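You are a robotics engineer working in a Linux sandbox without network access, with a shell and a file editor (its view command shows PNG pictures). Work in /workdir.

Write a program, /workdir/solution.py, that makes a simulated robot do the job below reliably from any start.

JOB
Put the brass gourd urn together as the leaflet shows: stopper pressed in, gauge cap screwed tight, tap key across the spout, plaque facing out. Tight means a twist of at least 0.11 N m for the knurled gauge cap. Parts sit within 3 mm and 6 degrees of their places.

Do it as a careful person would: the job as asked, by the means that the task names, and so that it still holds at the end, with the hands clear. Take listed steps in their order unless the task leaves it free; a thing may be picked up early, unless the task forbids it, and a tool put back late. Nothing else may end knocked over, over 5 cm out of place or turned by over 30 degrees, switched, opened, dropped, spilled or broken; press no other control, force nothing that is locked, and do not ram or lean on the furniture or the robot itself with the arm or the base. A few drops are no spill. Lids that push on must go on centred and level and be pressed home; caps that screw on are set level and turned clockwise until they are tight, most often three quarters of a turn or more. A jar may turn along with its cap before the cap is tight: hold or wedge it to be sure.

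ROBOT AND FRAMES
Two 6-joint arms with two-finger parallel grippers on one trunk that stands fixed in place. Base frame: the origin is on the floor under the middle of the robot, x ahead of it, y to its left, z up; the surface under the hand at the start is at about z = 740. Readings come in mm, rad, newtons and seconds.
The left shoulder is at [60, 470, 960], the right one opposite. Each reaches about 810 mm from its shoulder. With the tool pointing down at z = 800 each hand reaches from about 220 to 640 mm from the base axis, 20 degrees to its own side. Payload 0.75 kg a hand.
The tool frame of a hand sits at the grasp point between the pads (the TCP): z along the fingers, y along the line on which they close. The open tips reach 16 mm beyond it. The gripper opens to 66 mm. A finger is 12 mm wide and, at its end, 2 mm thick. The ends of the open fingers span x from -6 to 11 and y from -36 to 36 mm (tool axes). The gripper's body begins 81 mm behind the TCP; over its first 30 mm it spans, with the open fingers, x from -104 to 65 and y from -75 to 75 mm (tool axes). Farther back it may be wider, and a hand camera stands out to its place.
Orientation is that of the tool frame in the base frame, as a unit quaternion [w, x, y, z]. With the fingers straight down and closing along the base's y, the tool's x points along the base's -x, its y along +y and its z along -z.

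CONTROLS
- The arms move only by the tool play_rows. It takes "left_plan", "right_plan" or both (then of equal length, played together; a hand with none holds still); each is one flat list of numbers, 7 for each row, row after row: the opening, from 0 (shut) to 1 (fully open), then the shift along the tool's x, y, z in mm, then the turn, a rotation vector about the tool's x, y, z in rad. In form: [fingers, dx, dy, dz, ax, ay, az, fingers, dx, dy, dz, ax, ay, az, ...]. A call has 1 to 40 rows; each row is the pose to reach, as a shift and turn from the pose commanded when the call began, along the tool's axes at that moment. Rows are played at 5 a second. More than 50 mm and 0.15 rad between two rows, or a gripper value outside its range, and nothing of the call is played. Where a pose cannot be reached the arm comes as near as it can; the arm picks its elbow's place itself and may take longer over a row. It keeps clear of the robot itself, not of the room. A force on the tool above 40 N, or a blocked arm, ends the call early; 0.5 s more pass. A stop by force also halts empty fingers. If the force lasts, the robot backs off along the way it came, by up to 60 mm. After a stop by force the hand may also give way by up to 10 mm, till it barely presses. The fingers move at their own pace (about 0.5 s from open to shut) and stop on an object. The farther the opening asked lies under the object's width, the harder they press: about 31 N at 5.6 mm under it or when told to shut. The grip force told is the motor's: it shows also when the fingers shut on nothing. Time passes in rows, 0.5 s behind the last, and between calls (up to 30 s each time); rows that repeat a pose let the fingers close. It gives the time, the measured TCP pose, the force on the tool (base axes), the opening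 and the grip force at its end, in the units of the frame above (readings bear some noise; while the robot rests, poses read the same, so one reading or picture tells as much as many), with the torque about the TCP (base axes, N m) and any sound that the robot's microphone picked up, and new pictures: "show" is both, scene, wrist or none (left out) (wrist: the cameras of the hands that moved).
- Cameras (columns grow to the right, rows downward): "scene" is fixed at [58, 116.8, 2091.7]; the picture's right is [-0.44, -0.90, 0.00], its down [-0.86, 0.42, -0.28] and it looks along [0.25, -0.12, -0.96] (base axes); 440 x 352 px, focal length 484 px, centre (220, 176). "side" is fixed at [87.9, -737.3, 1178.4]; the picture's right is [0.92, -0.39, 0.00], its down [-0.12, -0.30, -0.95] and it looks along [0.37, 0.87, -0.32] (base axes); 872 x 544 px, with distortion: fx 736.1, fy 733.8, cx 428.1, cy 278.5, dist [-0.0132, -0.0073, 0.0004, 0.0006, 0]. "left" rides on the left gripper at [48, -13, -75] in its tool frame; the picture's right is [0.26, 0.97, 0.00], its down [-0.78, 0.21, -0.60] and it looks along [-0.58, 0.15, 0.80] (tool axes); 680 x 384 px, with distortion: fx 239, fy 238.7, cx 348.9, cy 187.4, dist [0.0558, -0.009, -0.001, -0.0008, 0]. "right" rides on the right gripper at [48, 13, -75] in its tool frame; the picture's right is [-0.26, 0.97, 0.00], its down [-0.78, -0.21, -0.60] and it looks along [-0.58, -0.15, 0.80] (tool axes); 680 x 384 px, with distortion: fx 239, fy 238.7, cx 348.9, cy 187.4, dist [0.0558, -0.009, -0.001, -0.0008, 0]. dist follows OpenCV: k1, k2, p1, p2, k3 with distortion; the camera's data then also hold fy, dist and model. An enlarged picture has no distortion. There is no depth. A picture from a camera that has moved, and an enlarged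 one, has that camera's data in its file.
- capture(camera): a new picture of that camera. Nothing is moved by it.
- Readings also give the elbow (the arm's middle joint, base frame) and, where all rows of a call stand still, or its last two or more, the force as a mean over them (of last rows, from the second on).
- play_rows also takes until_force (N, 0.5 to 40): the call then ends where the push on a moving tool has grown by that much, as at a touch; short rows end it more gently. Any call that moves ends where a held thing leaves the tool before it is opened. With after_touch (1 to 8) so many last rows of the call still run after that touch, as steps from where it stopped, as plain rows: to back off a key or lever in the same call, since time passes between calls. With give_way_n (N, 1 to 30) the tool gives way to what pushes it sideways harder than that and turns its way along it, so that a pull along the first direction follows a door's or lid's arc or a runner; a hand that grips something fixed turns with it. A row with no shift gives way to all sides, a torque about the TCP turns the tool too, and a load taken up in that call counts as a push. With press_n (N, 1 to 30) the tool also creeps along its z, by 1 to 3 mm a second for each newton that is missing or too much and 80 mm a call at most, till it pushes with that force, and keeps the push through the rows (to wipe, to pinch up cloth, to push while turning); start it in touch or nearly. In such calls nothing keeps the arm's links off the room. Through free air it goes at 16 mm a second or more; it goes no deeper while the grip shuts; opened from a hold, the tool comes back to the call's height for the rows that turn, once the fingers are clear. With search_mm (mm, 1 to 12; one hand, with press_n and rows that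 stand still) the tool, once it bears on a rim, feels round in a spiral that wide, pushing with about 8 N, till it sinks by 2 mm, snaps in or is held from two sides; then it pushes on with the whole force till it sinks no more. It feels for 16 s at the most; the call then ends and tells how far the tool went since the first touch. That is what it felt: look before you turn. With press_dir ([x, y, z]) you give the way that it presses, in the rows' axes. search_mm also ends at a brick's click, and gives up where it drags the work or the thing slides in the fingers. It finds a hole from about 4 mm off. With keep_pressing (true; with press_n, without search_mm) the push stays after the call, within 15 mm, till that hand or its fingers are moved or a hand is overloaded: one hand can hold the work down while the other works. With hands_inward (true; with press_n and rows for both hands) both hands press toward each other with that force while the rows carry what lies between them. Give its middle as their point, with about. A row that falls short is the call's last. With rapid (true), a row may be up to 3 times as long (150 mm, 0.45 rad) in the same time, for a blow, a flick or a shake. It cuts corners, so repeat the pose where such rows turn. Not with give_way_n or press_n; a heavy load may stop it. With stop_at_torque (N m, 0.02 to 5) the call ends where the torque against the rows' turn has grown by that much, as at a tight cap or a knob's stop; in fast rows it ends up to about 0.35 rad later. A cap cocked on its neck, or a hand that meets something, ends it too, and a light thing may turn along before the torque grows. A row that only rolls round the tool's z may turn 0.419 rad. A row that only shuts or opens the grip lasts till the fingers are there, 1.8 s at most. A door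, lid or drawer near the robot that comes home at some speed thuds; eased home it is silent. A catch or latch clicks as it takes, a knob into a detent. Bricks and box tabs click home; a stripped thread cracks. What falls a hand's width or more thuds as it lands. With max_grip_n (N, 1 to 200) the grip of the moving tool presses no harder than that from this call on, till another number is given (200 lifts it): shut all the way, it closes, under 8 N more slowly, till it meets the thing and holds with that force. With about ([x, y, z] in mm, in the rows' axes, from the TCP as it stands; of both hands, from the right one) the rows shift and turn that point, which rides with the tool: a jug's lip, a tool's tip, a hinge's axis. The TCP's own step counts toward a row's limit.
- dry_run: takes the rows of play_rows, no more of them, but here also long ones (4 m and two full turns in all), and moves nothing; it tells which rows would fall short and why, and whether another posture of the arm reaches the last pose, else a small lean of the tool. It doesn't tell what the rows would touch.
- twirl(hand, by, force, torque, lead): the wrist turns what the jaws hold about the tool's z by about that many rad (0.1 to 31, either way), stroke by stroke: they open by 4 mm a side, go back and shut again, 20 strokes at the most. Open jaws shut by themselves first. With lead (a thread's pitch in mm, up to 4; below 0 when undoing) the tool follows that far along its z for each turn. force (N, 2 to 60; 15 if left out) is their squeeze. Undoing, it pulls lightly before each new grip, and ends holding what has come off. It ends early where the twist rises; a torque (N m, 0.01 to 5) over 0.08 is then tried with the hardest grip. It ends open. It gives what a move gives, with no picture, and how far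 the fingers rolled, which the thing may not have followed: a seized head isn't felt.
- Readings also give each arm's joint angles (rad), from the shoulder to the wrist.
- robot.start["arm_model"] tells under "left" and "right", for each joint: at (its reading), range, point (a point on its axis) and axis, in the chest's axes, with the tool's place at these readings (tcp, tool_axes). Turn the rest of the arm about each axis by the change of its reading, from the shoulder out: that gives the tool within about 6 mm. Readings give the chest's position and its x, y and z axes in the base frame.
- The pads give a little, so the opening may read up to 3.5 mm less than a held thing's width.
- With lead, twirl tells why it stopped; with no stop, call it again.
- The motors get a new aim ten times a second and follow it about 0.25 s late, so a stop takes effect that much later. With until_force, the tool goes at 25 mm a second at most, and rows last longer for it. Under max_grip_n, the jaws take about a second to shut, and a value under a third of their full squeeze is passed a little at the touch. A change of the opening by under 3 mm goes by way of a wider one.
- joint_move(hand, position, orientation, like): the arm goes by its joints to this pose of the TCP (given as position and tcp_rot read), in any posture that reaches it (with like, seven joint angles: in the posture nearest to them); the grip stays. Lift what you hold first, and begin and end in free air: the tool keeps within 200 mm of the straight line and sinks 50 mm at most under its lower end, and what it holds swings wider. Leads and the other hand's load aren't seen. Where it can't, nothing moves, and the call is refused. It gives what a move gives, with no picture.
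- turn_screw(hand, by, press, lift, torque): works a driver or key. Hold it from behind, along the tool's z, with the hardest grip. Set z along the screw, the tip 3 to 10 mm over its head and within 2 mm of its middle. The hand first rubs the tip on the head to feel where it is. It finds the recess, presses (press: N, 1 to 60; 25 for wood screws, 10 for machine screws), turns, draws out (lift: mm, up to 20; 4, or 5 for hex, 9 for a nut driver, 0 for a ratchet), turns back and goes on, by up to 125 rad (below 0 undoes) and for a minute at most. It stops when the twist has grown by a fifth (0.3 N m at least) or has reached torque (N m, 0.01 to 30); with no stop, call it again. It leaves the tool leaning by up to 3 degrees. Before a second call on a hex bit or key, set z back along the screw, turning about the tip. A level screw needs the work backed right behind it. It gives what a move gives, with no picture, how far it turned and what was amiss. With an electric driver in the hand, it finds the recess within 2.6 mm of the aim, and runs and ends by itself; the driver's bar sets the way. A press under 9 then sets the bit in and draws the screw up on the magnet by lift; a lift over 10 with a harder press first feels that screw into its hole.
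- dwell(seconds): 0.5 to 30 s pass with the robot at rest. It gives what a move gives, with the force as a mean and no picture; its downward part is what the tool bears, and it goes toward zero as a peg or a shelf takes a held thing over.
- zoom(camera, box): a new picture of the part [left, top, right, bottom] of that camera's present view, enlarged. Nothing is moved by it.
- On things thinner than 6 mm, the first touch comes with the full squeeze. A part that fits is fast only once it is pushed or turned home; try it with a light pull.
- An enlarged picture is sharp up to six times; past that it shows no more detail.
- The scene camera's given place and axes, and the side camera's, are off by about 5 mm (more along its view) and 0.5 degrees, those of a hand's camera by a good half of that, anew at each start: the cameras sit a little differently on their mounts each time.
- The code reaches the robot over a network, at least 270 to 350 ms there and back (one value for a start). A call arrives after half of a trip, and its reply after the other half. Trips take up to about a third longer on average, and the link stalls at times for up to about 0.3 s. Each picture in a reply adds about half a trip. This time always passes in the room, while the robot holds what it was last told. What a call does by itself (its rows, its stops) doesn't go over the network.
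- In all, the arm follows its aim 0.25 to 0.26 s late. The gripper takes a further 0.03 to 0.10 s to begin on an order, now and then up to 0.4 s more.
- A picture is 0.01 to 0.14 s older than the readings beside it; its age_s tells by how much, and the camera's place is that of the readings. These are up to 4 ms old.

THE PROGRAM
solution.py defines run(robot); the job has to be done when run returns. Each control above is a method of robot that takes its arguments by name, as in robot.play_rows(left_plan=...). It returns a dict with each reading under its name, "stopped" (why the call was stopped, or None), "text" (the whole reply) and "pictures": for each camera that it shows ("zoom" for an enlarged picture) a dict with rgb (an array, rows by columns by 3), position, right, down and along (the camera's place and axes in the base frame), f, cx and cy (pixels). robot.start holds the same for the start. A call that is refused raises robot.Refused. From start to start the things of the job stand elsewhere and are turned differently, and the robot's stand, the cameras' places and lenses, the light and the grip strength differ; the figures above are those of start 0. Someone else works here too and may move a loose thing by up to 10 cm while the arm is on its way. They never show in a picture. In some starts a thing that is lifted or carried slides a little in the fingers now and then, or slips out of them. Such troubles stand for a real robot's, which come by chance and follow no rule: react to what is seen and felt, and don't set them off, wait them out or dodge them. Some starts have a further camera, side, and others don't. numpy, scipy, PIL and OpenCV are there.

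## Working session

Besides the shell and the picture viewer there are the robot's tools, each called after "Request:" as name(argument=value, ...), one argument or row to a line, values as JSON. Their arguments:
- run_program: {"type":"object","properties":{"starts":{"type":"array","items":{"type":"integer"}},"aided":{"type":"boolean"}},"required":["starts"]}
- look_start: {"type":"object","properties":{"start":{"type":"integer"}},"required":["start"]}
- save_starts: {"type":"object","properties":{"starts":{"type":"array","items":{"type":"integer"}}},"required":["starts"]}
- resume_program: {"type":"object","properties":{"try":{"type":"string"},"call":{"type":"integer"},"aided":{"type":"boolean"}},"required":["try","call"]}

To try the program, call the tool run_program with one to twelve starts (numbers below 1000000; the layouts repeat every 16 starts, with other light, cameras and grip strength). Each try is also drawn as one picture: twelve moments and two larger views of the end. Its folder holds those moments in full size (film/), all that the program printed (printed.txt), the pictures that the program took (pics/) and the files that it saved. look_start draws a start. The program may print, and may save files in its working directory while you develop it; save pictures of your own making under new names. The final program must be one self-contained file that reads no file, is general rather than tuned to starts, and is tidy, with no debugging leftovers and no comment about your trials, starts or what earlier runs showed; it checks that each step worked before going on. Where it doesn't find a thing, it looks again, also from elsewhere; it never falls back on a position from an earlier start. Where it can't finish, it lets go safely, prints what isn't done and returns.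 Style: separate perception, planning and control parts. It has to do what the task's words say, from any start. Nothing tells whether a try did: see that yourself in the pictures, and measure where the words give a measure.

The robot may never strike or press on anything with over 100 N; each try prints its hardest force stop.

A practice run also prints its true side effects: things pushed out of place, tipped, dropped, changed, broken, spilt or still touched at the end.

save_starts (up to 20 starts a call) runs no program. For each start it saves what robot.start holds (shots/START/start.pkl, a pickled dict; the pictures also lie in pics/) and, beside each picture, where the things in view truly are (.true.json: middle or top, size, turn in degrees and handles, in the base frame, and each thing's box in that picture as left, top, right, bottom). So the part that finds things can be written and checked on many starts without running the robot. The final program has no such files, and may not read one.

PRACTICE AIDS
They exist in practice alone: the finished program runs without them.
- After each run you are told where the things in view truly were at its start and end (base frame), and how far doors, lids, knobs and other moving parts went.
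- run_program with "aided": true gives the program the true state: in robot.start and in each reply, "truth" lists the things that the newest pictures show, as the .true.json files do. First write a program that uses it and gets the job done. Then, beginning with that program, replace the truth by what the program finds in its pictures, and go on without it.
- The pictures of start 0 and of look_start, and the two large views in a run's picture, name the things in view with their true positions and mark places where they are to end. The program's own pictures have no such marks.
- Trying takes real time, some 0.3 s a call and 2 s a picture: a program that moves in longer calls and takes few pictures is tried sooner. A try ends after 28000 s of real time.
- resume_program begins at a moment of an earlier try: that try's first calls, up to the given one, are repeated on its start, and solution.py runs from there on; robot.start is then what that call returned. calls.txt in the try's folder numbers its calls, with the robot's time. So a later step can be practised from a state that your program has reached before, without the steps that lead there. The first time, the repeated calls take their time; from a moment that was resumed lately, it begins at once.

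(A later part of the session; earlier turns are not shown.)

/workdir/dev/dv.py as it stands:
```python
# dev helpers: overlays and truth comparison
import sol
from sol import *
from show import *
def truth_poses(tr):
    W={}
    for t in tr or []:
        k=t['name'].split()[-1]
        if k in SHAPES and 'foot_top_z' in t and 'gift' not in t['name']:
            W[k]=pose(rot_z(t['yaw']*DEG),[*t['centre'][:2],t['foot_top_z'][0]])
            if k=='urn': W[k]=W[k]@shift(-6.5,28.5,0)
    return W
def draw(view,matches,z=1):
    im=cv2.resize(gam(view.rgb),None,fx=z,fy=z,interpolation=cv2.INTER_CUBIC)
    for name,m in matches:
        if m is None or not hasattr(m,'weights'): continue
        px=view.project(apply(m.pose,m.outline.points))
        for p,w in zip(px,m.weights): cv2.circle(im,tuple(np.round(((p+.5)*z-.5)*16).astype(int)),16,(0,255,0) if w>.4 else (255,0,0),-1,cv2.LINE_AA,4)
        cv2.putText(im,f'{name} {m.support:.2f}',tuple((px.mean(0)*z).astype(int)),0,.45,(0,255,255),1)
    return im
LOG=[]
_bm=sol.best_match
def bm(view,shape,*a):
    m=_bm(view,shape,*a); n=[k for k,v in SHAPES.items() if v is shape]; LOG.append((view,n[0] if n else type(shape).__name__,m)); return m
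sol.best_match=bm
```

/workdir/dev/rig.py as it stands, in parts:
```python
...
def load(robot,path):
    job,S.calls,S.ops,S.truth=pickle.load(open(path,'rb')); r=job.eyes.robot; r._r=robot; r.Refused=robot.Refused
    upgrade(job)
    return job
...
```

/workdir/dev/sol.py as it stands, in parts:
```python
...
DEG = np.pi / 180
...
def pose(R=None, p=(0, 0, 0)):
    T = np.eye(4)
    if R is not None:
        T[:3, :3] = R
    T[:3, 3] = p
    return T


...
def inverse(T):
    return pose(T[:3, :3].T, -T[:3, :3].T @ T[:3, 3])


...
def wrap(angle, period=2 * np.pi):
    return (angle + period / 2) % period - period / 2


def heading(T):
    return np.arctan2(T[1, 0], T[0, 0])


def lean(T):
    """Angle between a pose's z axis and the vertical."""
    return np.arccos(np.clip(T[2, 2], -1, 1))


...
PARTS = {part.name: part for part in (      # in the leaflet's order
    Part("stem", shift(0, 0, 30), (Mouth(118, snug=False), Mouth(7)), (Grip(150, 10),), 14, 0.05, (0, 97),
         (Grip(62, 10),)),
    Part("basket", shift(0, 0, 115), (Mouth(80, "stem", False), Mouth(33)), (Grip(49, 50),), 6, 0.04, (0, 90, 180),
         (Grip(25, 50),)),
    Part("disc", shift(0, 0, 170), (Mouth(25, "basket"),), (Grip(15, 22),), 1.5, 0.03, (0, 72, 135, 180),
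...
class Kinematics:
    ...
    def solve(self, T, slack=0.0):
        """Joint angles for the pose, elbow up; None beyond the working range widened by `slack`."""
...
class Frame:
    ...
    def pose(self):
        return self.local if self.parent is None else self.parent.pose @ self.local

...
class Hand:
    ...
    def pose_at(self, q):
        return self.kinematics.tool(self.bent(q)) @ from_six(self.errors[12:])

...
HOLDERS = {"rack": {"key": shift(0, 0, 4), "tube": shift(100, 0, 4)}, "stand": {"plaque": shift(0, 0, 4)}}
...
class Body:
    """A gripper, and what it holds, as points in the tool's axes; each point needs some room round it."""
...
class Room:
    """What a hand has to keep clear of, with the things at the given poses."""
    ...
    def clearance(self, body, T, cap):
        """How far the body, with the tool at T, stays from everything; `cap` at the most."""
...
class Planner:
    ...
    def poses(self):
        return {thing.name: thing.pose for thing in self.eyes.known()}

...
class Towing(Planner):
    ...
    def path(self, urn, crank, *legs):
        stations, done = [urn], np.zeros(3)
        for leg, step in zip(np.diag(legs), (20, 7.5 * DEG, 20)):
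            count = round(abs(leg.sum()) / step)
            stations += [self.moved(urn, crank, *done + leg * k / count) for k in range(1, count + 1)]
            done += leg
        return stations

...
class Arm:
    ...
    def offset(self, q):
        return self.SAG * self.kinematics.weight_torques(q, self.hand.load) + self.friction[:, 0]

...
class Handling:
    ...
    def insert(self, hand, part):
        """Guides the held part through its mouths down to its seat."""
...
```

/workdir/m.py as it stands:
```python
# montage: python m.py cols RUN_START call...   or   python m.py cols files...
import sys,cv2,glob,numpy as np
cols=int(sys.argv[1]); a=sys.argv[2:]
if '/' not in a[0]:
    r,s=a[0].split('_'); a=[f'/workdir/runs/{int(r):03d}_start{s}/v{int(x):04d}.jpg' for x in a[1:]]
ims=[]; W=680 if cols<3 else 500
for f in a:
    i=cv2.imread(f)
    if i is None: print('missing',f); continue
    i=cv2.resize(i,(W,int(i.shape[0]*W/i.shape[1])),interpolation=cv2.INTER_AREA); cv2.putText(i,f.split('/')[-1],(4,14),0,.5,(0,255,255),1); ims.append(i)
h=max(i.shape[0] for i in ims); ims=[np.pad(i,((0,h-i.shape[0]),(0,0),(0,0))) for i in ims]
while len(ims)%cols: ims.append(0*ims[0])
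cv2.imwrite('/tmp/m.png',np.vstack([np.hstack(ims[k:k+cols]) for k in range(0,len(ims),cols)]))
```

View /tmp/m.png

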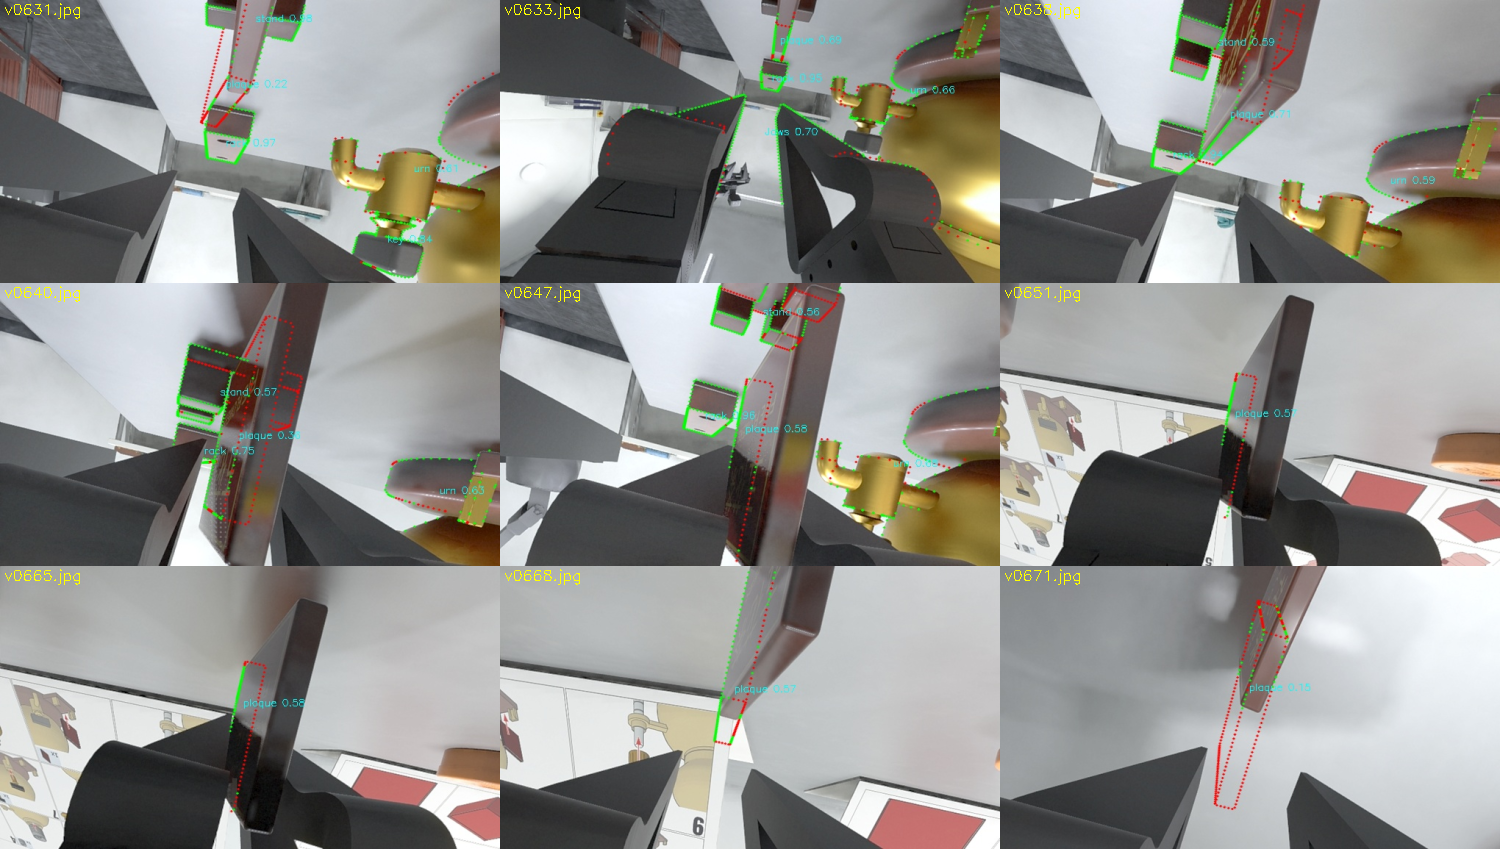

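```bash
cd /workdir && cat > /tmp/t2.py <<'E'
import sys; sys.path.insert(0,'/workdir/dev')
import rig, glob, pickle, re
from sol import *
np.set_printoptions(suppress=True,precision=1,linewidth=200)
for run in sys.argv[1:]:
  last=None
  for f in sorted(glob.glob(f'/workdir/runs/{run}/state_*.pkl'),key=lambda f:int(re.findall(r'\d+',f)[-1])):
    job=pickle.load(open(f,'rb'))[0]; out=''
    for n in ('plaque','key','tube'):
        t=job.things[n]
        if isinstance(t.parent,Thing) and t.parent.name in HOLDERS:
            D=inverse(HOLDERS[t.parent.name][n])@t.local; out+=f' {n}{D[:3,3]} l{lean(D)/DEG:.1f} h{wrap(heading(D),np.pi)/DEG:.1f}'
    if out!=last: print(run,re.findall(r'\d+',f)[-1],out)
    last=out
E
python /tmp/t2.py 042_start28; grep -n 'plaque' runs/042_start28/log.txt | awk '$2+0<631' | sed -E 's/^[0-9]+: *([0-9]+) +(\w+).*(plaque[^ ]*).*/\1 \2 \3/' | tr '\n' '|'; cat src/d_belief.py
```

```text
98 look plaque.83|103 look plaque.87|106 look plaque.84|110 look plaque.87|130 above plaque.55!|142 look plaque.66!|145 look plaque.69|262 OTHER plaque.24|267 look plaque.21|271 look plaque.19|273 look plaque.21|278 look plaque.27|353 read_ plaque|386 read_ plaque|436 read_ plaque|626 read_ plaque|626 fetch plaque|626 pick plaque|# ======================================================================
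# Perception I: one joint estimate of all poses and of the arms' and cameras' errors
# ======================================================================


class Belief:
    """Kalman filter over the small errors of every frame."""

    def __init__(self):
        self.cov = np.zeros((0, 0))
        self.frames = []

    def enrol(self, frame, sigma):
        size = len(self.cov)
        self.cov = np.pad(self.cov, (0, len(sigma)))
        self.cov[size:, size:] = np.diag(np.square(sigma))
        self.frames.append(frame)
        return slice(size, len(self.cov))

    def relation(self, camera, thing):
        """The thing's pose in the camera's axes, and how it depends on the errors."""
        return inverse(camera.pose) @ thing.pose, adjoint(inverse(thing.pose)) @ (thing.jacobian() - camera.jacobian())

    def observe(self, camera, thing, seen, info, pull):
        """Takes in a measured relation: quadratic cost with `info` and `pull` about the pose `seen`."""
        applied = np.zeros(len(self.cov))
        for _ in range(3):
            now, J = self.relation(camera, thing)
            gain = self.cov @ J.T @ np.linalg.inv(np.eye(6) + info @ J @ self.cov @ J.T)
            total = gain @ (pull - info @ (to_six(inverse(seen) @ now) - J @ applied))
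            for frame in self.frames:
                frame.correct((total - applied)[frame.span])
            applied = total
        self.cov -= gain @ info @ J @ self.cov
        self.cov = (self.cov + self.cov.T) / 2


def sigmas(level, height, tilt, turn):
    return np.array([level, level, height, tilt * DEG, tilt * DEG, turn * DEG])


class Frame:
    """A pose held relative to a parent frame (None: the robot's base)."""

    def __init__(self, belief, parent, local, sigma):
        self.belief, self.parent, self.local = belief, parent, local
        self.span = belief.enrol(self, sigma)

    @property
    def pose(self):
        return self.local if self.parent is None else self.parent.pose @ self.local

    def jacobian(self):
        J = np.zeros((6, len(self.belief.cov))) if self.parent is None else self.parent.jacobian()
        J[:, self.span] += adjoint(self.pose)
        return J

    def correct(self, error):
        self.local = self.local @ from_six(error)

    def doubt(self, sigma, about=None):
        """Covariance, in the frame's axes, of a move given in the axes of the pose `about`."""
        A = np.eye(6) if about is None else adjoint(inverse(self.pose) @ about)
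        return A @ np.diag(np.square(sigma)) @ A.T

    def loosen(self, cov):
        self.belief.cov[self.span, self.span] += cov

    def put(self, parent, T, sigma, about=None):
        """Starts afresh at the base-frame pose T."""
        self.parent, self.local = parent, inverse(parent.pose) @ T
        self.belief.cov[self.span, :] = self.belief.cov[:, self.span] = 0
        self.loosen(self.doubt(sigma, about))

    def hand_to(self, parent):
        """Changes the parent and keeps all that is known."""
        T, F = self.pose, np.eye(len(self.belief.cov))
        F[self.span] = adjoint(inverse(T)) @ (self.jacobian() - parent.jacobian())
        self.belief.cov = F @ self.belief.cov @ F.T
        self.parent, self.local = parent, inverse(parent.pose) @ T


class Thing(Frame):
    """`mishaps` are the shifts that it may suffer unseen where it now is, each as a covariance and its log odds."""

    def __init__(self, belief, name):
        super().__init__(belief, None, np.eye(4), np.zeros(6))
        self.name, self.shape = name, SHAPES[name]
        self.known, self.doubts, self.mishaps = False, 0, []

    def cloud(self):
        return apply(self.pose, self.shape.cloud)

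    def middle(self):
        return apply(self.pose, self.shape.centre)

    def reframe(self, T):
        """Takes the pose T, in its present axes, for its own: it has been mistaken for its mirror image."""
        A, cov = adjoint(inverse(T)), self.belief.cov
        self.local, self.mishaps = self.local @ T, [(A @ mishap @ A.T, odds) for mishap, odds in self.mishaps]
        cov[self.span, :] = A @ cov[self.span, :]
        cov[:, self.span] = cov[:, self.span] @ A.T


class Hand:
    """Where a gripper truly is: the joint readings, plus joint offsets, bending under weight
    and a remainder that changes as the arm moves on."""

    REMAINDER = np.array([0.9, 0.9, 0.9, 0.25 * DEG, 0.25 * DEG, 0.25 * DEG])

    def __init__(self, belief, name, kinematics, q):
        self.belief, self.name, self.kinematics = belief, name, kinematics
        self.side = 1 if name == "left" else -1
        self.errors = np.zeros(18)
        self.span = belief.enrol(self, np.concatenate([
            np.array([1.5, 1.5, 1.5, 2.5, 2.5, 2.5, 0, 0.2, 0.4, 1.5, 1.0, 0]) * DEG, self.REMAINDER]))
        self.opening, self.load = FULL_OPENING, 0.0
        self.camera = self.held = self.grip = None
        self.q = self.q_looked = q
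        self.correct(0)

    def bent(self, q):
        return q + self.errors[:6] + self.errors[6:12] * self.kinematics.weight_torques(q, self.load)

    def pose_at(self, q):
        return self.kinematics.tool(self.bent(q)) @ from_six(self.errors[12:])

    def joints_for(self, T, slack=0.0):
        """The joint readings at which the tool is truly at T."""
        q = self.kinematics.solve(T @ inverse(from_six(self.errors[12:])), slack)
        return None if q is None else 2 * q - self.bent(q)

    def read(self, q):
        self.q = q
        self.pose = self.pose_at(q)

    def correct(self, error):
        self.errors += error
        self.read(self.q)

    def jacobian(self):
        twists = self.kinematics.twists(self.bent(self.q))
        J = np.zeros((6, len(self.belief.cov)))
        J[:, self.span] = np.hstack([twists, twists * self.kinematics.weight_torques(self.q, self.load),
                                     adjoint(self.pose)])
        return J

    def age(self):
        """Lets the remainder fade by the way that the arm has gone since the last picture."""
        way = np.linalg.norm((self.q - self.q_looked) * (1, 1, 1, 0.5, 0.5, 0.3))
        kept = np.exp(-(way / 0.6) ** 2 - 0.015 * (way > 0.002))
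        last, cov = slice(self.span.stop - 6, self.span.stop), self.belief.cov
        cov[last, :] *= kept
        cov[:, last] *= kept
        cov[last, last] += np.diag((1 - kept ** 2) * self.REMAINDER ** 2)
        self.errors[12:] *= kept
        self.q_looked = self.q
        self.read(self.q)

    def strain(self, amount=1.5):
        """Allows for a contact force, come or gone, that bends the arm unseen."""
        last = slice(self.span.stop - 6, self.span.stop)
        self.belief.cov[last, last] += np.diag((amount * self.REMAINDER) ** 2)

    def pieces(self, opening=None):
        """The gripper's shapes with their places in the tool's axes."""
        half = (self.opening if opening is None else opening) / 2
        return ([(FINGERS[side], shift(0, side * half, 0)) for side in (1, -1)]
                + [(shape, np.eye(4)) for shape in PALM + [LENS[self.side]]])

    def links(self, q=None):
        """Shoulder, elbow and wrist."""
        return self.kinematics.chain(self.bent(self.q if q is None else q))[2][1:4]

    def limbs(self):
        shoulder, elbow, wrist = self.links()
        return Shape([rod(shoulder, elbow, 45), rod(elbow, wrist, 40)], step=200)Traceback (most recent call last):
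  File "/tmp/t2.py", line 8, in <module>
    job=pickle.load(open(f,'rb'))[0]; out=''
        ~~~~~~~~~~~^^^^^^^^^^^^^^
AttributeError: Can't get attribute 'Refused' on <module '__main__' from '/tmp/t2.py'>
```

```bash
cd /workdir && cat src/e_vision.py; sed -n 268,342p src/f_eyes.py
```

```text
# ======================================================================
# Perception II: matching a shape's edges to a picture
# ======================================================================

BINS = 8
EDGE_ERROR, EDGE_RUN = 0.2, 20.0    # an edge may show this far off its model, alike over this length


def camera_pose(picture):
    u, _, vt = np.linalg.svd(np.column_stack([picture["right"], picture["down"], picture["along"]]))
    return pose(u @ vt, picture["position"])


def root(cov):
    values, vectors = np.linalg.eigh(cov)
    return vectors * np.sqrt(np.maximum(values, 0))


class View:
    """An undistorted picture, with the frame of the camera that took it."""

    def __init__(self, picture, camera):
        self.camera, self.focal = camera, float(picture["f"])
        self.centre = np.array([picture["cx"], picture["cy"]]) - 0.5
        self.rgb = picture["rgb"]
        self.size = np.array(self.rgb.shape[1::-1])
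        self.lab = cv2.GaussianBlur(cv2.cvtColor(self.rgb.astype(np.float32) / 255, cv2.COLOR_RGB2Lab), (0, 0), 0.8)
        self.maps = {}

    def project(self, points):
        return points[..., :2] / np.maximum(points[..., 2:], 1) * self.focal + self.centre

    def inside(self, pixels, border=4):
        return np.all((pixels > border) & (pixels < self.size - 1 - border), -1)

    def sample(self, image, pixels):
        pixels = np.asarray(pixels, np.float32)
        return cv2.remap(image, pixels[..., 0], pixels[..., 1], cv2.INTER_LINEAR, borderMode=cv2.BORDER_REPLICATE)

    @cached_property
    def tints(self):
        """Masks of what is brass-coloured, dark and colourful, judged against the table's grey."""
        rgb = cv2.GaussianBlur(self.rgb, (0, 0), 1.2).astype(np.float32) + 4
        few = rgb[::6, ::6].reshape(-1, 3)
        few = few[np.ptp(few, axis=1) < 0.25 * few.max(1)]
        grey = np.median(few[few.sum(1) >= np.percentile(few.sum(1), 70)], 0)
        red, green, blue = cv2.split(rgb / grey.astype(np.float32))
        high, low = np.maximum(red, np.maximum(green, blue)), np.minimum(red, np.minimum(green, blue))
        colourful = (low < 0.62 * high) & (high > 0.3)
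        return {"brass": (blue < 0.62 * green) & (green > 0.6 * red) & (green < 1.05 * red), "dark": green < 0.6,
                "colourful": colourful, "plain": ~colourful}

    @cached_property
    def gaps(self):
        """For each of some directions: how far each pixel lies from an edge that runs that way."""
        smooth = cv2.GaussianBlur(self.lab, (0, 0), 0.8)
        gx, gy = cv2.Sobel(smooth, -1, 1, 0, scale=1 / 8), cv2.Sobel(smooth, -1, 0, 1, scale=1 / 8)
        xx, xy, yy = (cv2.transform(a * b, np.ones((1, 3))) for a, b in ((gx, gx), (gx, gy), (gy, gy)))
        angle, strength = 0.5 * np.arctan2(2 * xy, xx - yy), np.sqrt(xx + yy)
        floor = 100 * max(0.5, 2.5 * np.median(strength[::4, ::4]))
        edges = cv2.Canny(*((100 * strength * f(angle)).astype(np.int16) for f in (np.cos, np.sin)),
                          floor, 1.8 * floor, L2gradient=True) > 0
        gaps = []
        for k in range(BINS):
            others = np.ones(edges.shape, np.uint8)
            others[edges] = np.abs(wrap(angle[edges] - k * np.pi / BINS, np.pi)) > 21 * DEG
            gaps.append(np.minimum(4 * cv2.distanceTransform(others, cv2.DIST_L2, 3), 255).astype(np.uint8))
        return gaps

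    def closeness(self, tolerance):
        """Per direction and pixel: how much nearer an edge is than is usual round there."""
        level = round(3 * np.log2(tolerance))
        if level not in self.maps:
            width = 2 ** (level / 3)
            table = np.round(127 * np.exp(-0.5 * (np.arange(256) / 4 / width) ** 2)).astype(np.uint8)
            near = [cv2.LUT(gap, table) for gap in self.gaps]
            usual = [cv2.blur(n, (int(10 * width) + 15,) * 2) for n in near]
            self.maps = {level: np.array([n.astype(np.int8) - (0.7 * u).astype(np.int8) for n, u in zip(near, usual)])}
            self.maps[level][:, [0, -1]] = self.maps[level][:, :, [0, -1]] = 0
        return self.maps[level]

    def rate(self, columns, rows, normals, tolerance):
        """Rates placings of an outline: one line of columns and rows for each."""
        width, height = self.size
        bins = np.round(np.arctan2(normals[:, 1], normals[:, 0]) * BINS / np.pi).astype(np.int32) % BINS
        cell = np.clip(rows + 0.5, 0, height - 1).astype(np.int32) + bins * np.int32(height)
        cell = cell * np.int32(width) + np.clip(columns + 0.5, 0, width - 1).astype(np.int32)
        return self.closeness(tolerance).ravel()[cell].mean(1, dtype=np.float32) / 127

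    def peaks(self, pixels, normals, lines, reach):
        """The strongest edges, or dark lines, across each sample: their offsets and how much each is to be trusted."""
        steps = np.arange(-reach - 2, reach + 3.0)
        across = pixels[:, None] + steps[:, None] * normals[:, None]
        tangent = (normals @ [[0, 1], [-1, 0]])[:, None]
        profile = sum(self.sample(self.lab, across + k * tangent) for k in range(-2, 3)) / 5
        slope = np.linalg.norm(profile[:, 2:] - profile[:, :-2], axis=2) / 2
        light = profile @ np.array([1, -1, 0], np.float32)
        dip = cv2.GaussianBlur(light, (13, 1), 3, borderType=cv2.BORDER_REPLICATE) - light
        slope[lines] = dip[lines, 1:-1]
        before, here, after = slope[:, :-2], slope[:, 1:-1], slope[:, 2:]
        strength = np.where((here > before) & (here >= after), here, 0)
        offset = steps[2:-2] + 0.5 * (before - after) / np.minimum(before - 2 * here + after, -1e-6)
        best = np.argsort(-strength, 1)[:, :4]
        offset, strength = np.take_along_axis(offset, best, 1), np.take_along_axis(strength, best, 1)
        return offset, np.clip((strength - 0.4) / 1.6, 0, 1) ** 0.7 * (strength / (strength[:, :1] + 1e-6)) ** 0.3


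def uncovered(points, covers):
    """Which points (camera's axes) are not behind one of the covers, given as (shape, pose)."""
    free, ways = np.ones(len(points), bool), unit(points)
    for shape, T in covers:
        centre = apply(T, shape.centre)
        near = np.flatnonzero(free & (centre @ centre - (ways @ centre) ** 2 < shape.radius ** 2))
        if len(near):
            back = inverse(T)
            free[near] = first_hits(shape.solids, back[:3, 3], apply(back, points[near]))[0] > 0.998
    return free


class Outline:
    """The edges that a view should show of a shape at the pose T (camera's axes)."""

    def __init__(self, view, shape, T, covers=(), samples=400):
        eye = inverse(T)[:3, 3]
        scale = max(apply(T, shape.centre)[2], 50) / view.focal
        step = np.clip(15 * shape.radius / samples, 4 * scale, 12 * scale + 1500 / samples)
        found = []
        for solid in shape.solids:
            where, kinds = solid.pick(eye, step)
            found.append((solid.place(*where), *solid.directions(*where), kinds))
        points, tangents, outward, kinds = map(np.concatenate, zip(*found))
        seen, rim = apply(T, points), kinds == RIM
        keep = np.flatnonzero((seen[:, 2] > 25) & view.inside(view.project(seen)) & shape.shows(points, rim))
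        keep = keep[first_hits(shape.solids, eye, points[keep] + 0.25 * outward[keep])[0] > 0.9995]
        keep = keep[uncovered(apply(T, points[keep] + 0.25 * outward[keep]), covers)]
        self.points, self.seen, self.count = points[keep], seen[keep], len(keep)
        self.pixels, self.lines = view.project(self.seen), kinds[keep] == LINE
        self.length, self.extent = self.count * step, self.count * step / scale
        self.worth = 1 / (1 + EDGE_RUN / step * (EDGE_ERROR / scale / 1.2) ** 2)
        lens = np.concatenate([np.tile(np.eye(2), (self.count, 1, 1)), -self.seen[:, :2, None] / self.seen[:, 2:, None]], 2)
        lens = lens @ T[:3, :3] * (view.focal / self.seen[:, 2, None, None])
        self.normals = unit(np.einsum("nij,nj->ni", lens, tangents[keep])) @ [[0, -1], [1, 0]]
        self.motion = np.concatenate([lens, np.cross(self.points[:, None], lens)], 2)
        self.across = np.einsum("ni,nij->nj", self.normals, self.motion)
        self.swell = rim[keep] * np.sign(np.sum(self.across[:, :3] * outward[keep], 1)) * np.hypot(0.25, 0.1 / scale)

    def some(self, count):
        return np.linspace(0, self.count - 1, min(count, self.count)).astype(int)


def distinct_best(scores, places, apart, count):
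    """The numbers of the best scores whose places lie apart."""
    scores, best = scores.copy(), []
    while len(best) < count and scores.max() > (0.6 * best[0][0] if best else 0):
        best.append((scores.max(), scores.argmax()))
        scores[np.linalg.norm(places - places[best[-1][1]], axis=1) < apart] = 0
    return [number for _, number in best]


def likely_moves(view, outline, cov, budget=60000):
    """Tries a grid of moves within the covariance: the best few, and the grid's tolerance in pixels."""
    L, some = root(cov), outline.some(110)
    _, sizes, modes = np.linalg.svd(outline.across @ L / np.sqrt(outline.count), full_matrices=False)
    tolerance = 1.3
    while np.prod(2 * np.round(3 * sizes / tolerance) + 1) > budget:
        tolerance *= 1.15
    counts = np.round(3 * sizes / tolerance)
    grid = np.stack(np.meshgrid(*(np.arange(-n, n + 1) for n in counts)), -1).reshape(-1, 6) * tolerance
    unlikely = np.sum((grid / np.maximum(sizes, tolerance / 2)) ** 2, 1)
    grid, unlikely = grid[unlikely < 13], unlikely[unlikely < 13]
    moves = (grid / np.maximum(sizes, 1e-6) @ modes @ L.T).astype(np.float32)
    columns, rows = (moves @ outline.motion[some, k].T.astype(np.float32) + outline.pixels[some, k].astype(np.float32)
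                     for k in (0, 1))
    scores = view.rate(columns, rows, outline.normals[some], tolerance) - 0.003 * unlikely
    return moves[distinct_best(scores, grid, 2.5 * tolerance, 3)].astype(float), tolerance


class Match:
    """Draws a shape from the pose `start` onto the picture's edges, held by the covariance about `expected`."""

    def __init__(self, view, shape, start, expected, cov, covers, tolerance):
        self.pose, self.support, self.mishap = start, 0.0, 0 * cov
        prior = np.eye(7)
        prior[:6, :6] = np.linalg.inv(cov + np.diag(sigmas(0.02, 0.02, 0.02, 0.02) ** 2))
        for reach, fine in ((int(2.5 * tolerance) + 3, 1.5), (4, 0.9)):
            self.outline = outline = Outline(view, shape, self.pose, covers)
            if outline.count < 15:
                return
            offsets, trust = view.peaks(outline.pixels, outline.normals, outline.lines, reach)
            J, move = np.column_stack([outline.across, outline.swell]), np.zeros(7)
            drawn = prior @ np.append(to_six(inverse(self.pose) @ expected), 0)
            for width in np.geomspace(max(reach / 2.5, fine), fine, 6):
                weights = trust * np.exp(-0.5 * ((offsets - (J @ move)[:, None]) / width) ** 2)
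                best = np.arange(outline.count), weights.argmax(1)
                weighted = J.T * weights[best] / max(width, 1.2) ** 2
                info, pull = weighted @ J, weighted @ offsets[best]
                move = np.linalg.solve(info + prior, pull + drawn)
            self.anchor, self.pose = self.pose, self.pose @ from_six(move[:6])
        self.weights, self.support = weights[best], float(weights[best].mean())
        share = info[:6, 6] / (info[6, 6] + 1)
        info, pull = info[:6, :6] - np.outer(share, info[6, :6]), pull[:6] - share * pull[6]
        damping = np.linalg.inv(np.eye(6) / outline.worth + info @ self.model_error(outline.points.mean(0)))
        self.info, self.pull = damping @ info, damping @ pull

    def model_error(self, middle):
        A = adjoint(shift(*middle))
        cov = A @ np.diag(sigmas(0.1, 0.1, 0.15, 0.15) ** 2) @ A.T
        sight = 0.002 * (middle - inverse(self.pose)[:3, 3])
        cov[:3, :3] += np.outer(sight, sight)
        return cov

    def plausibility(self, expected, cov):
        """Log likelihood of such a match, if the thing lay within the covariance about `expected`."""
        before, found = (to_six(inverse(self.anchor) @ T) for T in (expected, self.pose))
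        gain = (found - before) @ (self.pull - self.info @ (found + before) / 2)
        slope, widened = self.pull - self.info @ before, np.eye(6) + self.info @ cov
        return 0.5 * (slope @ cov @ np.linalg.solve(widened, slope) - np.linalg.slogdet(widened)[1]) - gain


def best_match(view, shape, expected, cov, covers, mishaps=()):
    """The most credible match: within the covariance, or widened by one of the mishaps, each given
    as a covariance and its log odds. None if the view shows too little of the shape."""
    outline = Outline(view, shape, expected, covers)
    if outline.count < 15 or outline.extent < 90:
        return None
    cases, matches = [(0 * cov, 0.0), *mishaps], []
    for mishap, _ in cases:
        if all(match.support < 0.85 for match in matches):
            moves, tolerance = likely_moves(view, outline, cov + mishap)
            for rank, move in enumerate(moves if len(moves) else np.zeros((1, 6))):
                apart = [outline.across @ (move - to_six(inverse(expected) @ match.pose)) for match in matches]
                if rank == 0 or all(np.sqrt(np.mean(gap ** 2)) > tolerance for gap in apart):
                    matches.append(Match(view, shape, expected @ from_six(move), expected, cov + mishap, covers, tolerance))
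    weight = min(outline.length / 5, 120)
    rated = [(weight * match.support + match.plausibility(expected, cov + mishap) + odds, match, mishap)
             for match in matches if match.support > 0 for mishap, odds in cases]
    if not rated:
        return matches[0]
    _, best, best.mishap = max(rated, key=lambda entry: entry[0])
    return best
        return [(self.things[name], self.things[name].pose @ T) for name, T in places]

    def housed(self, thing, parent, T):
        """Supposes that the thing has dropped into one of its homes."""
        if parent is self.things["urn"]:
            self.seat(thing, T, sure=False)
        else:
            self.stow(thing, parent, T)
        thing.known, thing.doubts = True, 1
        if thing.name == "plaque":
            self.lettering[0] = 0

    def mislaid(self, thing):
        thing.put(self.table, thing.pose, sigmas(10, 10, 10, 10))
        thing.known = False
        if thing.name == "plaque":
            self.lettering[:] = 0

    def seat(self, thing, T, sure=True):
        """Notes that the part has come from the pose T to rest in its seat, or about there."""
        urn, part, turn = self.things["urn"], PARTS[thing.name], 0 if thing.shape.round else 2
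        seat = (urn.pose @ part.seat)[:3, 3]
        T = levelled(T, seat[2] + np.clip(T[2, 3] - seat[2], 0, part.proud))
        T[:2, 3] = seat[:2] + np.clip((T[:2, 3] - seat[:2]) / 2, -1, 1)
        thing.put(urn, T, sigmas(0.8, 0.8 + part.proud / 3, 1, turn))
        amiss = sigmas(2.5, 4, 4, 4 * turn) if sure else sigmas(3, part.mouths[-1].height / 2, 5, 8 * turn)
        thing.mishaps = [(thing.doubt(amiss), -4.0)]

    @staticmethod
    def emptied(hand):
        hand.held, hand.load = None, 0.0
        hand.read(hand.q)
        hand.strain()

    def stand(self, thing, T, place, turn):
        """Notes that the thing rests on the table at T, good to so many mm and degrees.
        One that lies may be propped up, and may roll."""
        level, lies = shift(*T[:3, 3] if upright(T) else apply(T, thing.shape.centre)), not upright(T)
        thing.put(self.table, T, sigmas(place, 0.3 + 1.2 * lies, 0.1 + 4 * lies, turn), about=level)
        thing.known, thing.doubts = True, 0
        thing.mishaps = [(thing.doubt(sigmas(4, 2 * lies, 6 * lies, 3 * (turn > 0)), about=level),
                          -7.0 if thing.name == "urn" else -4.0)]

    def wrung(self, hand, turn):
        """Allows for a stroke that has lowered the cap and dragged the urn by about so many degrees."""
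        urn, cap = self.things["urn"], self.things["cap"]
        urn.loosen(urn.doubt(sigmas(0.5 * turn, 0, 0, turn)))
        cap.loosen(cap.doubt(sigmas(0.1, 0.3, 0.2, 0)))
        hand.strain(0.7)

    # ---------------------------------------------------------------- searching

    def free_places(self, view, name, area, height):
        """Places in view that are not taken and show the thing's tint at that height."""
        _, tint, radius = LOOKS[name]
        places = table_grid(3.0, area)
        seen = apply(inverse(view.camera.pose), places + height * UP)
        pixels = view.project(seen)
        keep = view.inside(pixels) & (seen[:, 2] > 60)
        if tint and keep.any():
            width = int(1.6 * radius * view.focal / np.median(seen[keep, 2])) + 1
            share = cv2.blur(view.tints[tint].astype(np.float32), (width, width))
            share = cv2.dilate(share, np.ones((int(12 * view.focal / np.median(seen[keep, 2])) + 1,) * 2))
            keep[keep] = share[tuple(pixels[keep].astype(int).T[::-1])] > (0.75 if radius > 20 else 0.4)
        keep[keep] = uncovered(seen[keep], self.covers(view.camera, [self.things[name]]))
        for thing in (thing for thing in self.known() if thing.name != name):
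            local = apply(inverse(thing.pose), places[keep] + 10 * UP)
            behind = (local[:, 0] > 0) & (np.abs(local[:, 1]) < 210) & (thing.name == "leaflet")
            keep[keep] = (thing.shape.distance(local, 7) > 4) & ~behind
        return places[keep]

    def match_at(self, view, shape, frame, T, sigma):
        """Matches the shape as if it were at T in the base frame, good to `sigma` and fixed to `frame`."""
        expected, about = inverse(view.camera.pose) @ T, adjoint(inverse(T) @ shift(*apply(T, shape.centre)))
        J = adjoint(inverse(T)) @ (frame.jacobian() - view.camera.jacobian())
```

```bash
cd /workdir && cat > /tmp/t2.py <<'E'
import sys; sys.path.insert(0,'/workdir/dev')
import rig, glob, pickle, re
from sol import *
class Refused(Exception): pass
np.set_printoptions(suppress=True,precision=1,linewidth=200)
for run in sys.argv[1:]:
  last=None
  for f in sorted(glob.glob(f'/workdir/runs/{run}/state_*.pkl'),key=lambda f:int(re.findall(r'\d+',f)[-1])):
    job,_,_,truth=pickle.load(open(f,'rb')); out=''
    for n in ('plaque','key','tube'):
        t=job.things[n]
        if isinstance(t.parent,Thing) and t.parent.name in HOLDERS:
            D=inverse(HOLDERS[t.parent.name][n])@t.local; out+=f' {n}{D[:3,3].round()+0} l{lean(D)/DEG:.0f} h{wrap(heading(D),np.pi)/DEG:.0f}'
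    if 'plaque' in truth: out+=f" T{truth['plaque']['centre']} {truth['plaque']['yaw']} {truth['plaque']['tilt']}"
    if out!=last: print(re.findall(r'\d+',f)[-1],out)
    last=out
E
python /tmp/t2.py 042_start28;  python m.py 3 42_28 110 130 142 145 262 267
```

```text
0  plaque[0. 0. 0.] l0 h0 key[0. 0. 0.] l0 h0 tube[0. 0. 0.] l0 h0
4  plaque[0. 0. 0.] l0 h0 key[0. 0. 0.] l0 h0 tube[0. 0. 0.] l0 h0 T[334.0, 160.0, 766.0] -90.0 0
95  plaque[0. 0. 0.] l0 h0 key[0. 0. 0.] l0 h0 tube[0. 0. 0.] l0 h-0 T[334.0, 160.0, 766.0] -90.0 0
111  plaque[0. 0. 0.] l0 h-0 key[0. 0. 0.] l0 h0 tube[0. 0. 0.] l0 h0 T[334.0, 160.0, 766.0] -90.0 0
112  plaque[0. 0. 0.] l0 h-0 key[0. 0. 0.] l0 h0 tube[0. 0. 0.] l0 h0 T[334.0, 203.0, 764.0] -89.0 5
138  plaque[-5. -1. -2.] l3 h-2 key[0. 0. 0.] l1 h0 tube[0. 0. 0.] l0 h0 T[334.0, 203.0, 764.0] -89.0 5
153  plaque[-6. -1. -2.] l4 h-10 key[0. 0. 0.] l1 h0 tube[1. 0. 0.] l0 h0 T[334.0, 203.0, 764.0] -89.0 5
262  plaque[-6. -1. -3.] l4 h-10 key[0. 0. 0.] l1 h0 tube[1. 0. 0.] l0 h0 T[334.0, 203.0, 764.0] -89.0 5
279  plaque[-7. -1. -3.] l4 h-10 key[0. 0. 0.] l1 h-0 tube[1. 0. 0.] l0 h0 T[334.0, 203.0, 764.0] -89.0 5
365  plaque[-7. -1. -3.] l4 h-10 tube[1. 0. 0.] l0 h0 T[334.0, 203.0, 764.0] -89.0 5
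406  plaque[-7. -1. -2.] l4 h-10 T[334.0, 203.0, 764.0] -89.0 5
436  plaque[-7. -1. -3.] l4 h-10 T[334.0, 203.0, 764.0] -89.0 5
648  T[335.0, 203.0, 801.0] -88.0 5
669  T[547.0, 261.0, 762.0] -8.0 0
728  T[548.0, 262.0, 782.0] -8.0 1
750  T[443.0, 186.0, 774.0] -135.0 0
```

View /tmp/m.png

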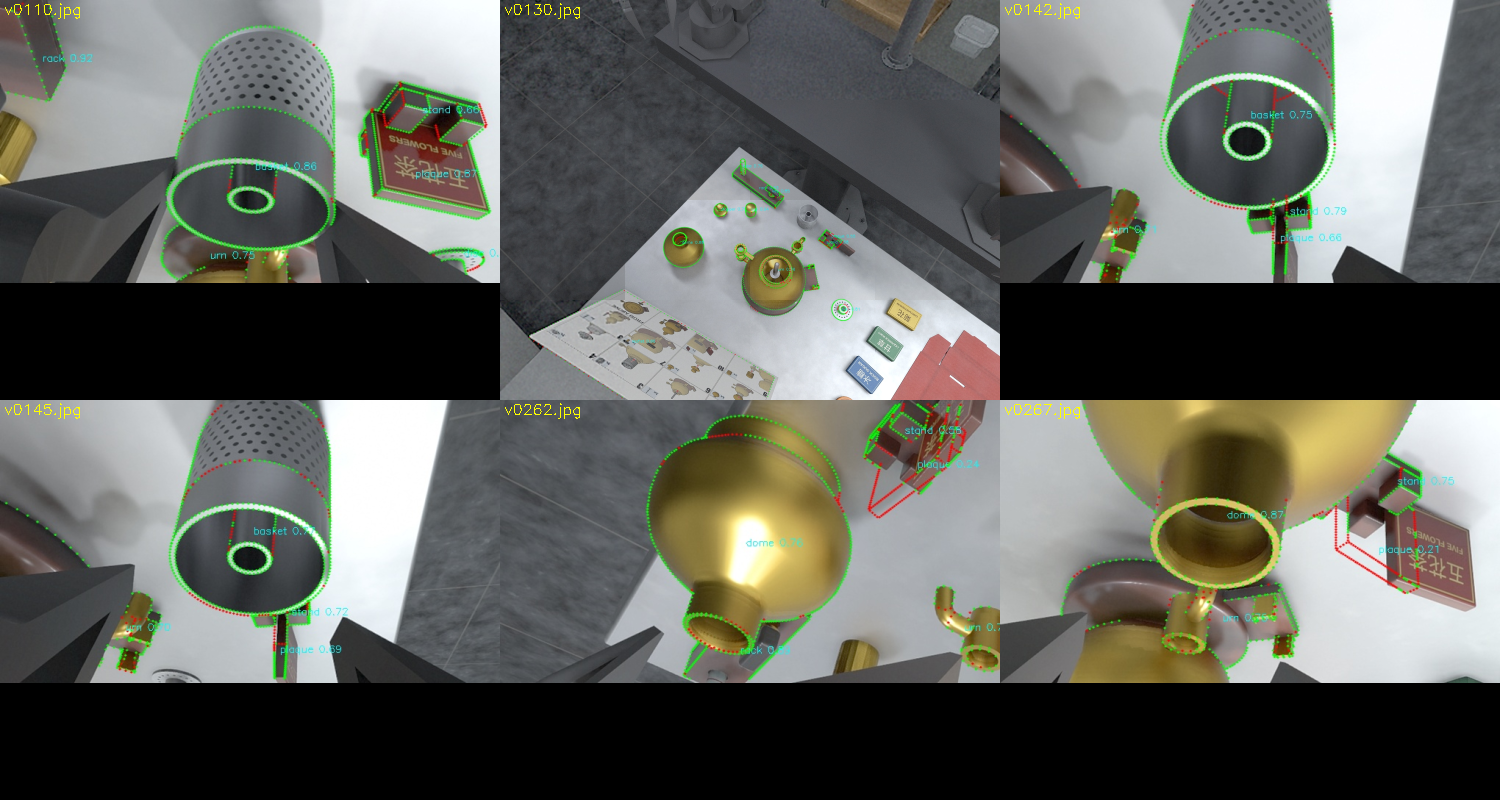

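```bash
cd /workdir && cat > /tmp/t3.py <<'E'
import sys; sys.path.insert(0,'/workdir/dev')
import rig, glob, pickle, re
from sol import *
class Refused(Exception): pass
np.set_printoptions(suppress=True,precision=1,linewidth=200)
job=pickle.load(open('/workdir/runs/042_start28/state_111.pkl','rb'))[0]
hand=job.eyes.hands['left']; arm=job.arms[hand]; th=hand.held
def drive(aims,**k):
    room=Room(job.eyes,hand,job.planner.poses(),[th.name]); body=Body(hand,hand.opening,th)
    for i,T in enumerate(aims):
        q=hand.kinematics.solve(T); X=hand.pose_at(q+arm.offset(q)); print(i+1,(X@th.local)[:3,3],f'{room.clearance(body,X,60):.0f}')
    raise SystemExit
arm.drive=drive
print(th.pose[:3,3],job.things['plaque'].pose[:3,3])
job.insert(hand,PARTS['basket'])
E
python /tmp/t3.py; sed -n '105,116p' runs/042_start28/calls.txt; J=$(pickle=1; echo); python - <<'E'
import pickle,sys
sys.path.insert(0,'/workdir/dev')
class Refused(Exception): pass
import rig
j=pickle.load(open('/workdir/runs/042_start28/state_112.pkl','rb'))[0]
h=j.eyes.hands['left']; print(h.pose[:3,3],h.opening); print(j.arms[h].reply['text'][:900])
E
```

```text
[332.   85.5 761.2] [344.1 162.3 743.8]
   0 insert left basket
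1 [334.3  80.8 784.6] 31
2 [333.8  81.2 799.6] 30
3 [343.3  85.9 805.4] 26
4 [350.3  88.9 811.2] 25
5 [357.   91.8 817.3] 29
6 [363.4  94.7 823.5] 33
7 [369.7  97.5 829.9] 33
8 [375.9 100.3 836.6] 34
9 [381.9 102.9 843.4] 36
10 [387.9 105.4 850.4] 39
11 [393.8 107.8 857.7] 43
12 [399.7 110.2 865.2] 43
13 [405.6 112.5 872.9] 41
14 [411.5 114.7 880.9] 41
15 [417.5 116.9 889.1] 41
16 [423.5 119.1 897.5] 43
17 [429.6 121.3 906.2] 43
18 [435.7 123.5 915.1] 42
19 [441.9 125.7 924.3] 43
20 [448.1 127.9 933.8] 46
21 [454.4 130.2 943.5] 42
22 [460.6 132.5 953.5] 41
23 [466.9 134.9 963.8] 42
24 [473.1 137.4 974.3] 46
25 [479.2 140.  985.2] 52
26 [485.2 142.7 996.4] 59
27 [ 491.   145.5 1007.9] 60
28 [ 496.7  148.4 1019.7] 60
29 [510.6 132.  999.1] 55
30 [525.5 120.4 982.9] 42
31 [523.6 120.1 977.7] 38
32 [523.4 120.3 966.3] 29
33 [523.2 120.5 962.5] 25
34 [523.2 120.5 962.5] 25
105 177.8 s play_rows
106 178.2 s zoom
107 180.0 s play_rows
108 181.6 s play_rows
109 183.5 s play_rows
110 183.8 s zoom
111 184.7 s zoom
112 187.8 s play_rows
113 189.3 s dwell
114 191.1 s play_rows
115 192.6 s dwell
116 197.3 s play_rows
[367.8  89.2 877.1] 0.0
t: 187.8
left_position: [363.1, 88.5, 876.6]
left_tcp_rot: [0.204, 0.083, 0.974, 0.048]
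left_ft_force: [0.9, -2.0, 0.3]
left_moment: [0.06, 0.02, -0.03]
left_width: 0.0
left_gripper_force: 25.6
left_joint angles: [1.058, 0.466, 0.0, 1.6, -0.482, 0.974, 1.14]
left_elbow: [151.9, 306.0, 1201.1]
right_position: [270.8, -432.6, 1028.4]
right_tcp_rot: [0.218, -0.521, 0.814, 0.135]
right_ft_force: [-0.7, 0.5, 0.1]
right_moment: [0.02, -0.03, -0.02]
right_width: 66.0
right_gripper_force: 0.1
right_joint angles: [-0.297, -0.606, 0.0, 2.306, 0.52, 1.384, -1.52]
right_elbow: [-55.8, -434.0, 1241.2]
left joints allow a turn about the tool's z of: [4.189, -1.92]
chest position: [-0.1, -0.1, 960.0]
chest axes: [[1.0, 0.0, 0.0], [0.0, 1.0, 0.0], [0.0, 0.0, 1.0]]
stopped in row 8 (left hand): the held thing left the tool; the commanded pose is now the measured one
```

```bash
cd /workdir && cat > /tmp/t4.py <<'E'
import re,glob,sys,collections
for f in sorted(glob.glob('/workdir/runs/04[02]_*/log.txt')):
    seq=collections.defaultdict(list)
    for l in open(f):
        w=l.split()
        if len(w)>2 and w[1] in('look','OTHER','above'):
            for n,s in re.findall(r'([a-z]+)(\.\d\d|1\.00)',l.split('dH')[0]): seq[n].append((int(w[0]),float(s)))
    print(f.split('/')[-2],' '.join(f'{n}:'+','.join(f'{c}={s:.2f}'.replace('0.','.') for c,s in v if s<.42) for n,v in seq.items() if any(s<.42 for c,s in v))[:600])
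E
python /tmp/t4.py
```

```text
040_start17 stem:142=.41 stand:163=.41 plaque:165=.40 key:427=.30,427=.29,427=.20,427=.12,427=.41,427=.23,427=.12,427=.31,429=.19,430=.26,431=.31,451=.22,452=.27,481=.38,481=.29,481=.30,481=.37,483=.24,484=.25,485=.26,506=.10
040_start20 stem:147=.39,151=.23,159=.20,177=.26,197=.27 dome:249=.39,422=.00 tube:429=.27,431=.33
040_start28 stem:137=.28,186=.35 tube:358=.21,360=.31,419=.32,420=.38,421=.41,456=.12,457=.22,458=.20,493=.27,498=.12,501=.27,502=.30 cap:570=.00,570=.06,570=.08,584=.31,584=.23,584=.33,584=.15,585=.26,586=.21
040_start30 urn:664=.29,670=.41 stem:135=.36,186=.35 dome:234=.35,452=.40,670=.40,695=.37,708=.40,723=.39
042_start17 stem:202=.39 stand:737=.40
042_start22 stem:136=.26,187=.39
042_start25 urn:572=.29 stem:141=.41,153=.39,169=.40,183=.29,186=.34 tube:572=.35
042_start28 stem:180=.29,193=.38,215=.40,228=.32,231=.34 plaque:262=.24,267=.21,271=.19,273=.21,278=.27,631=.22,640=.36,671=.15,673=.31,692=.37,694=.39,711=.40
```

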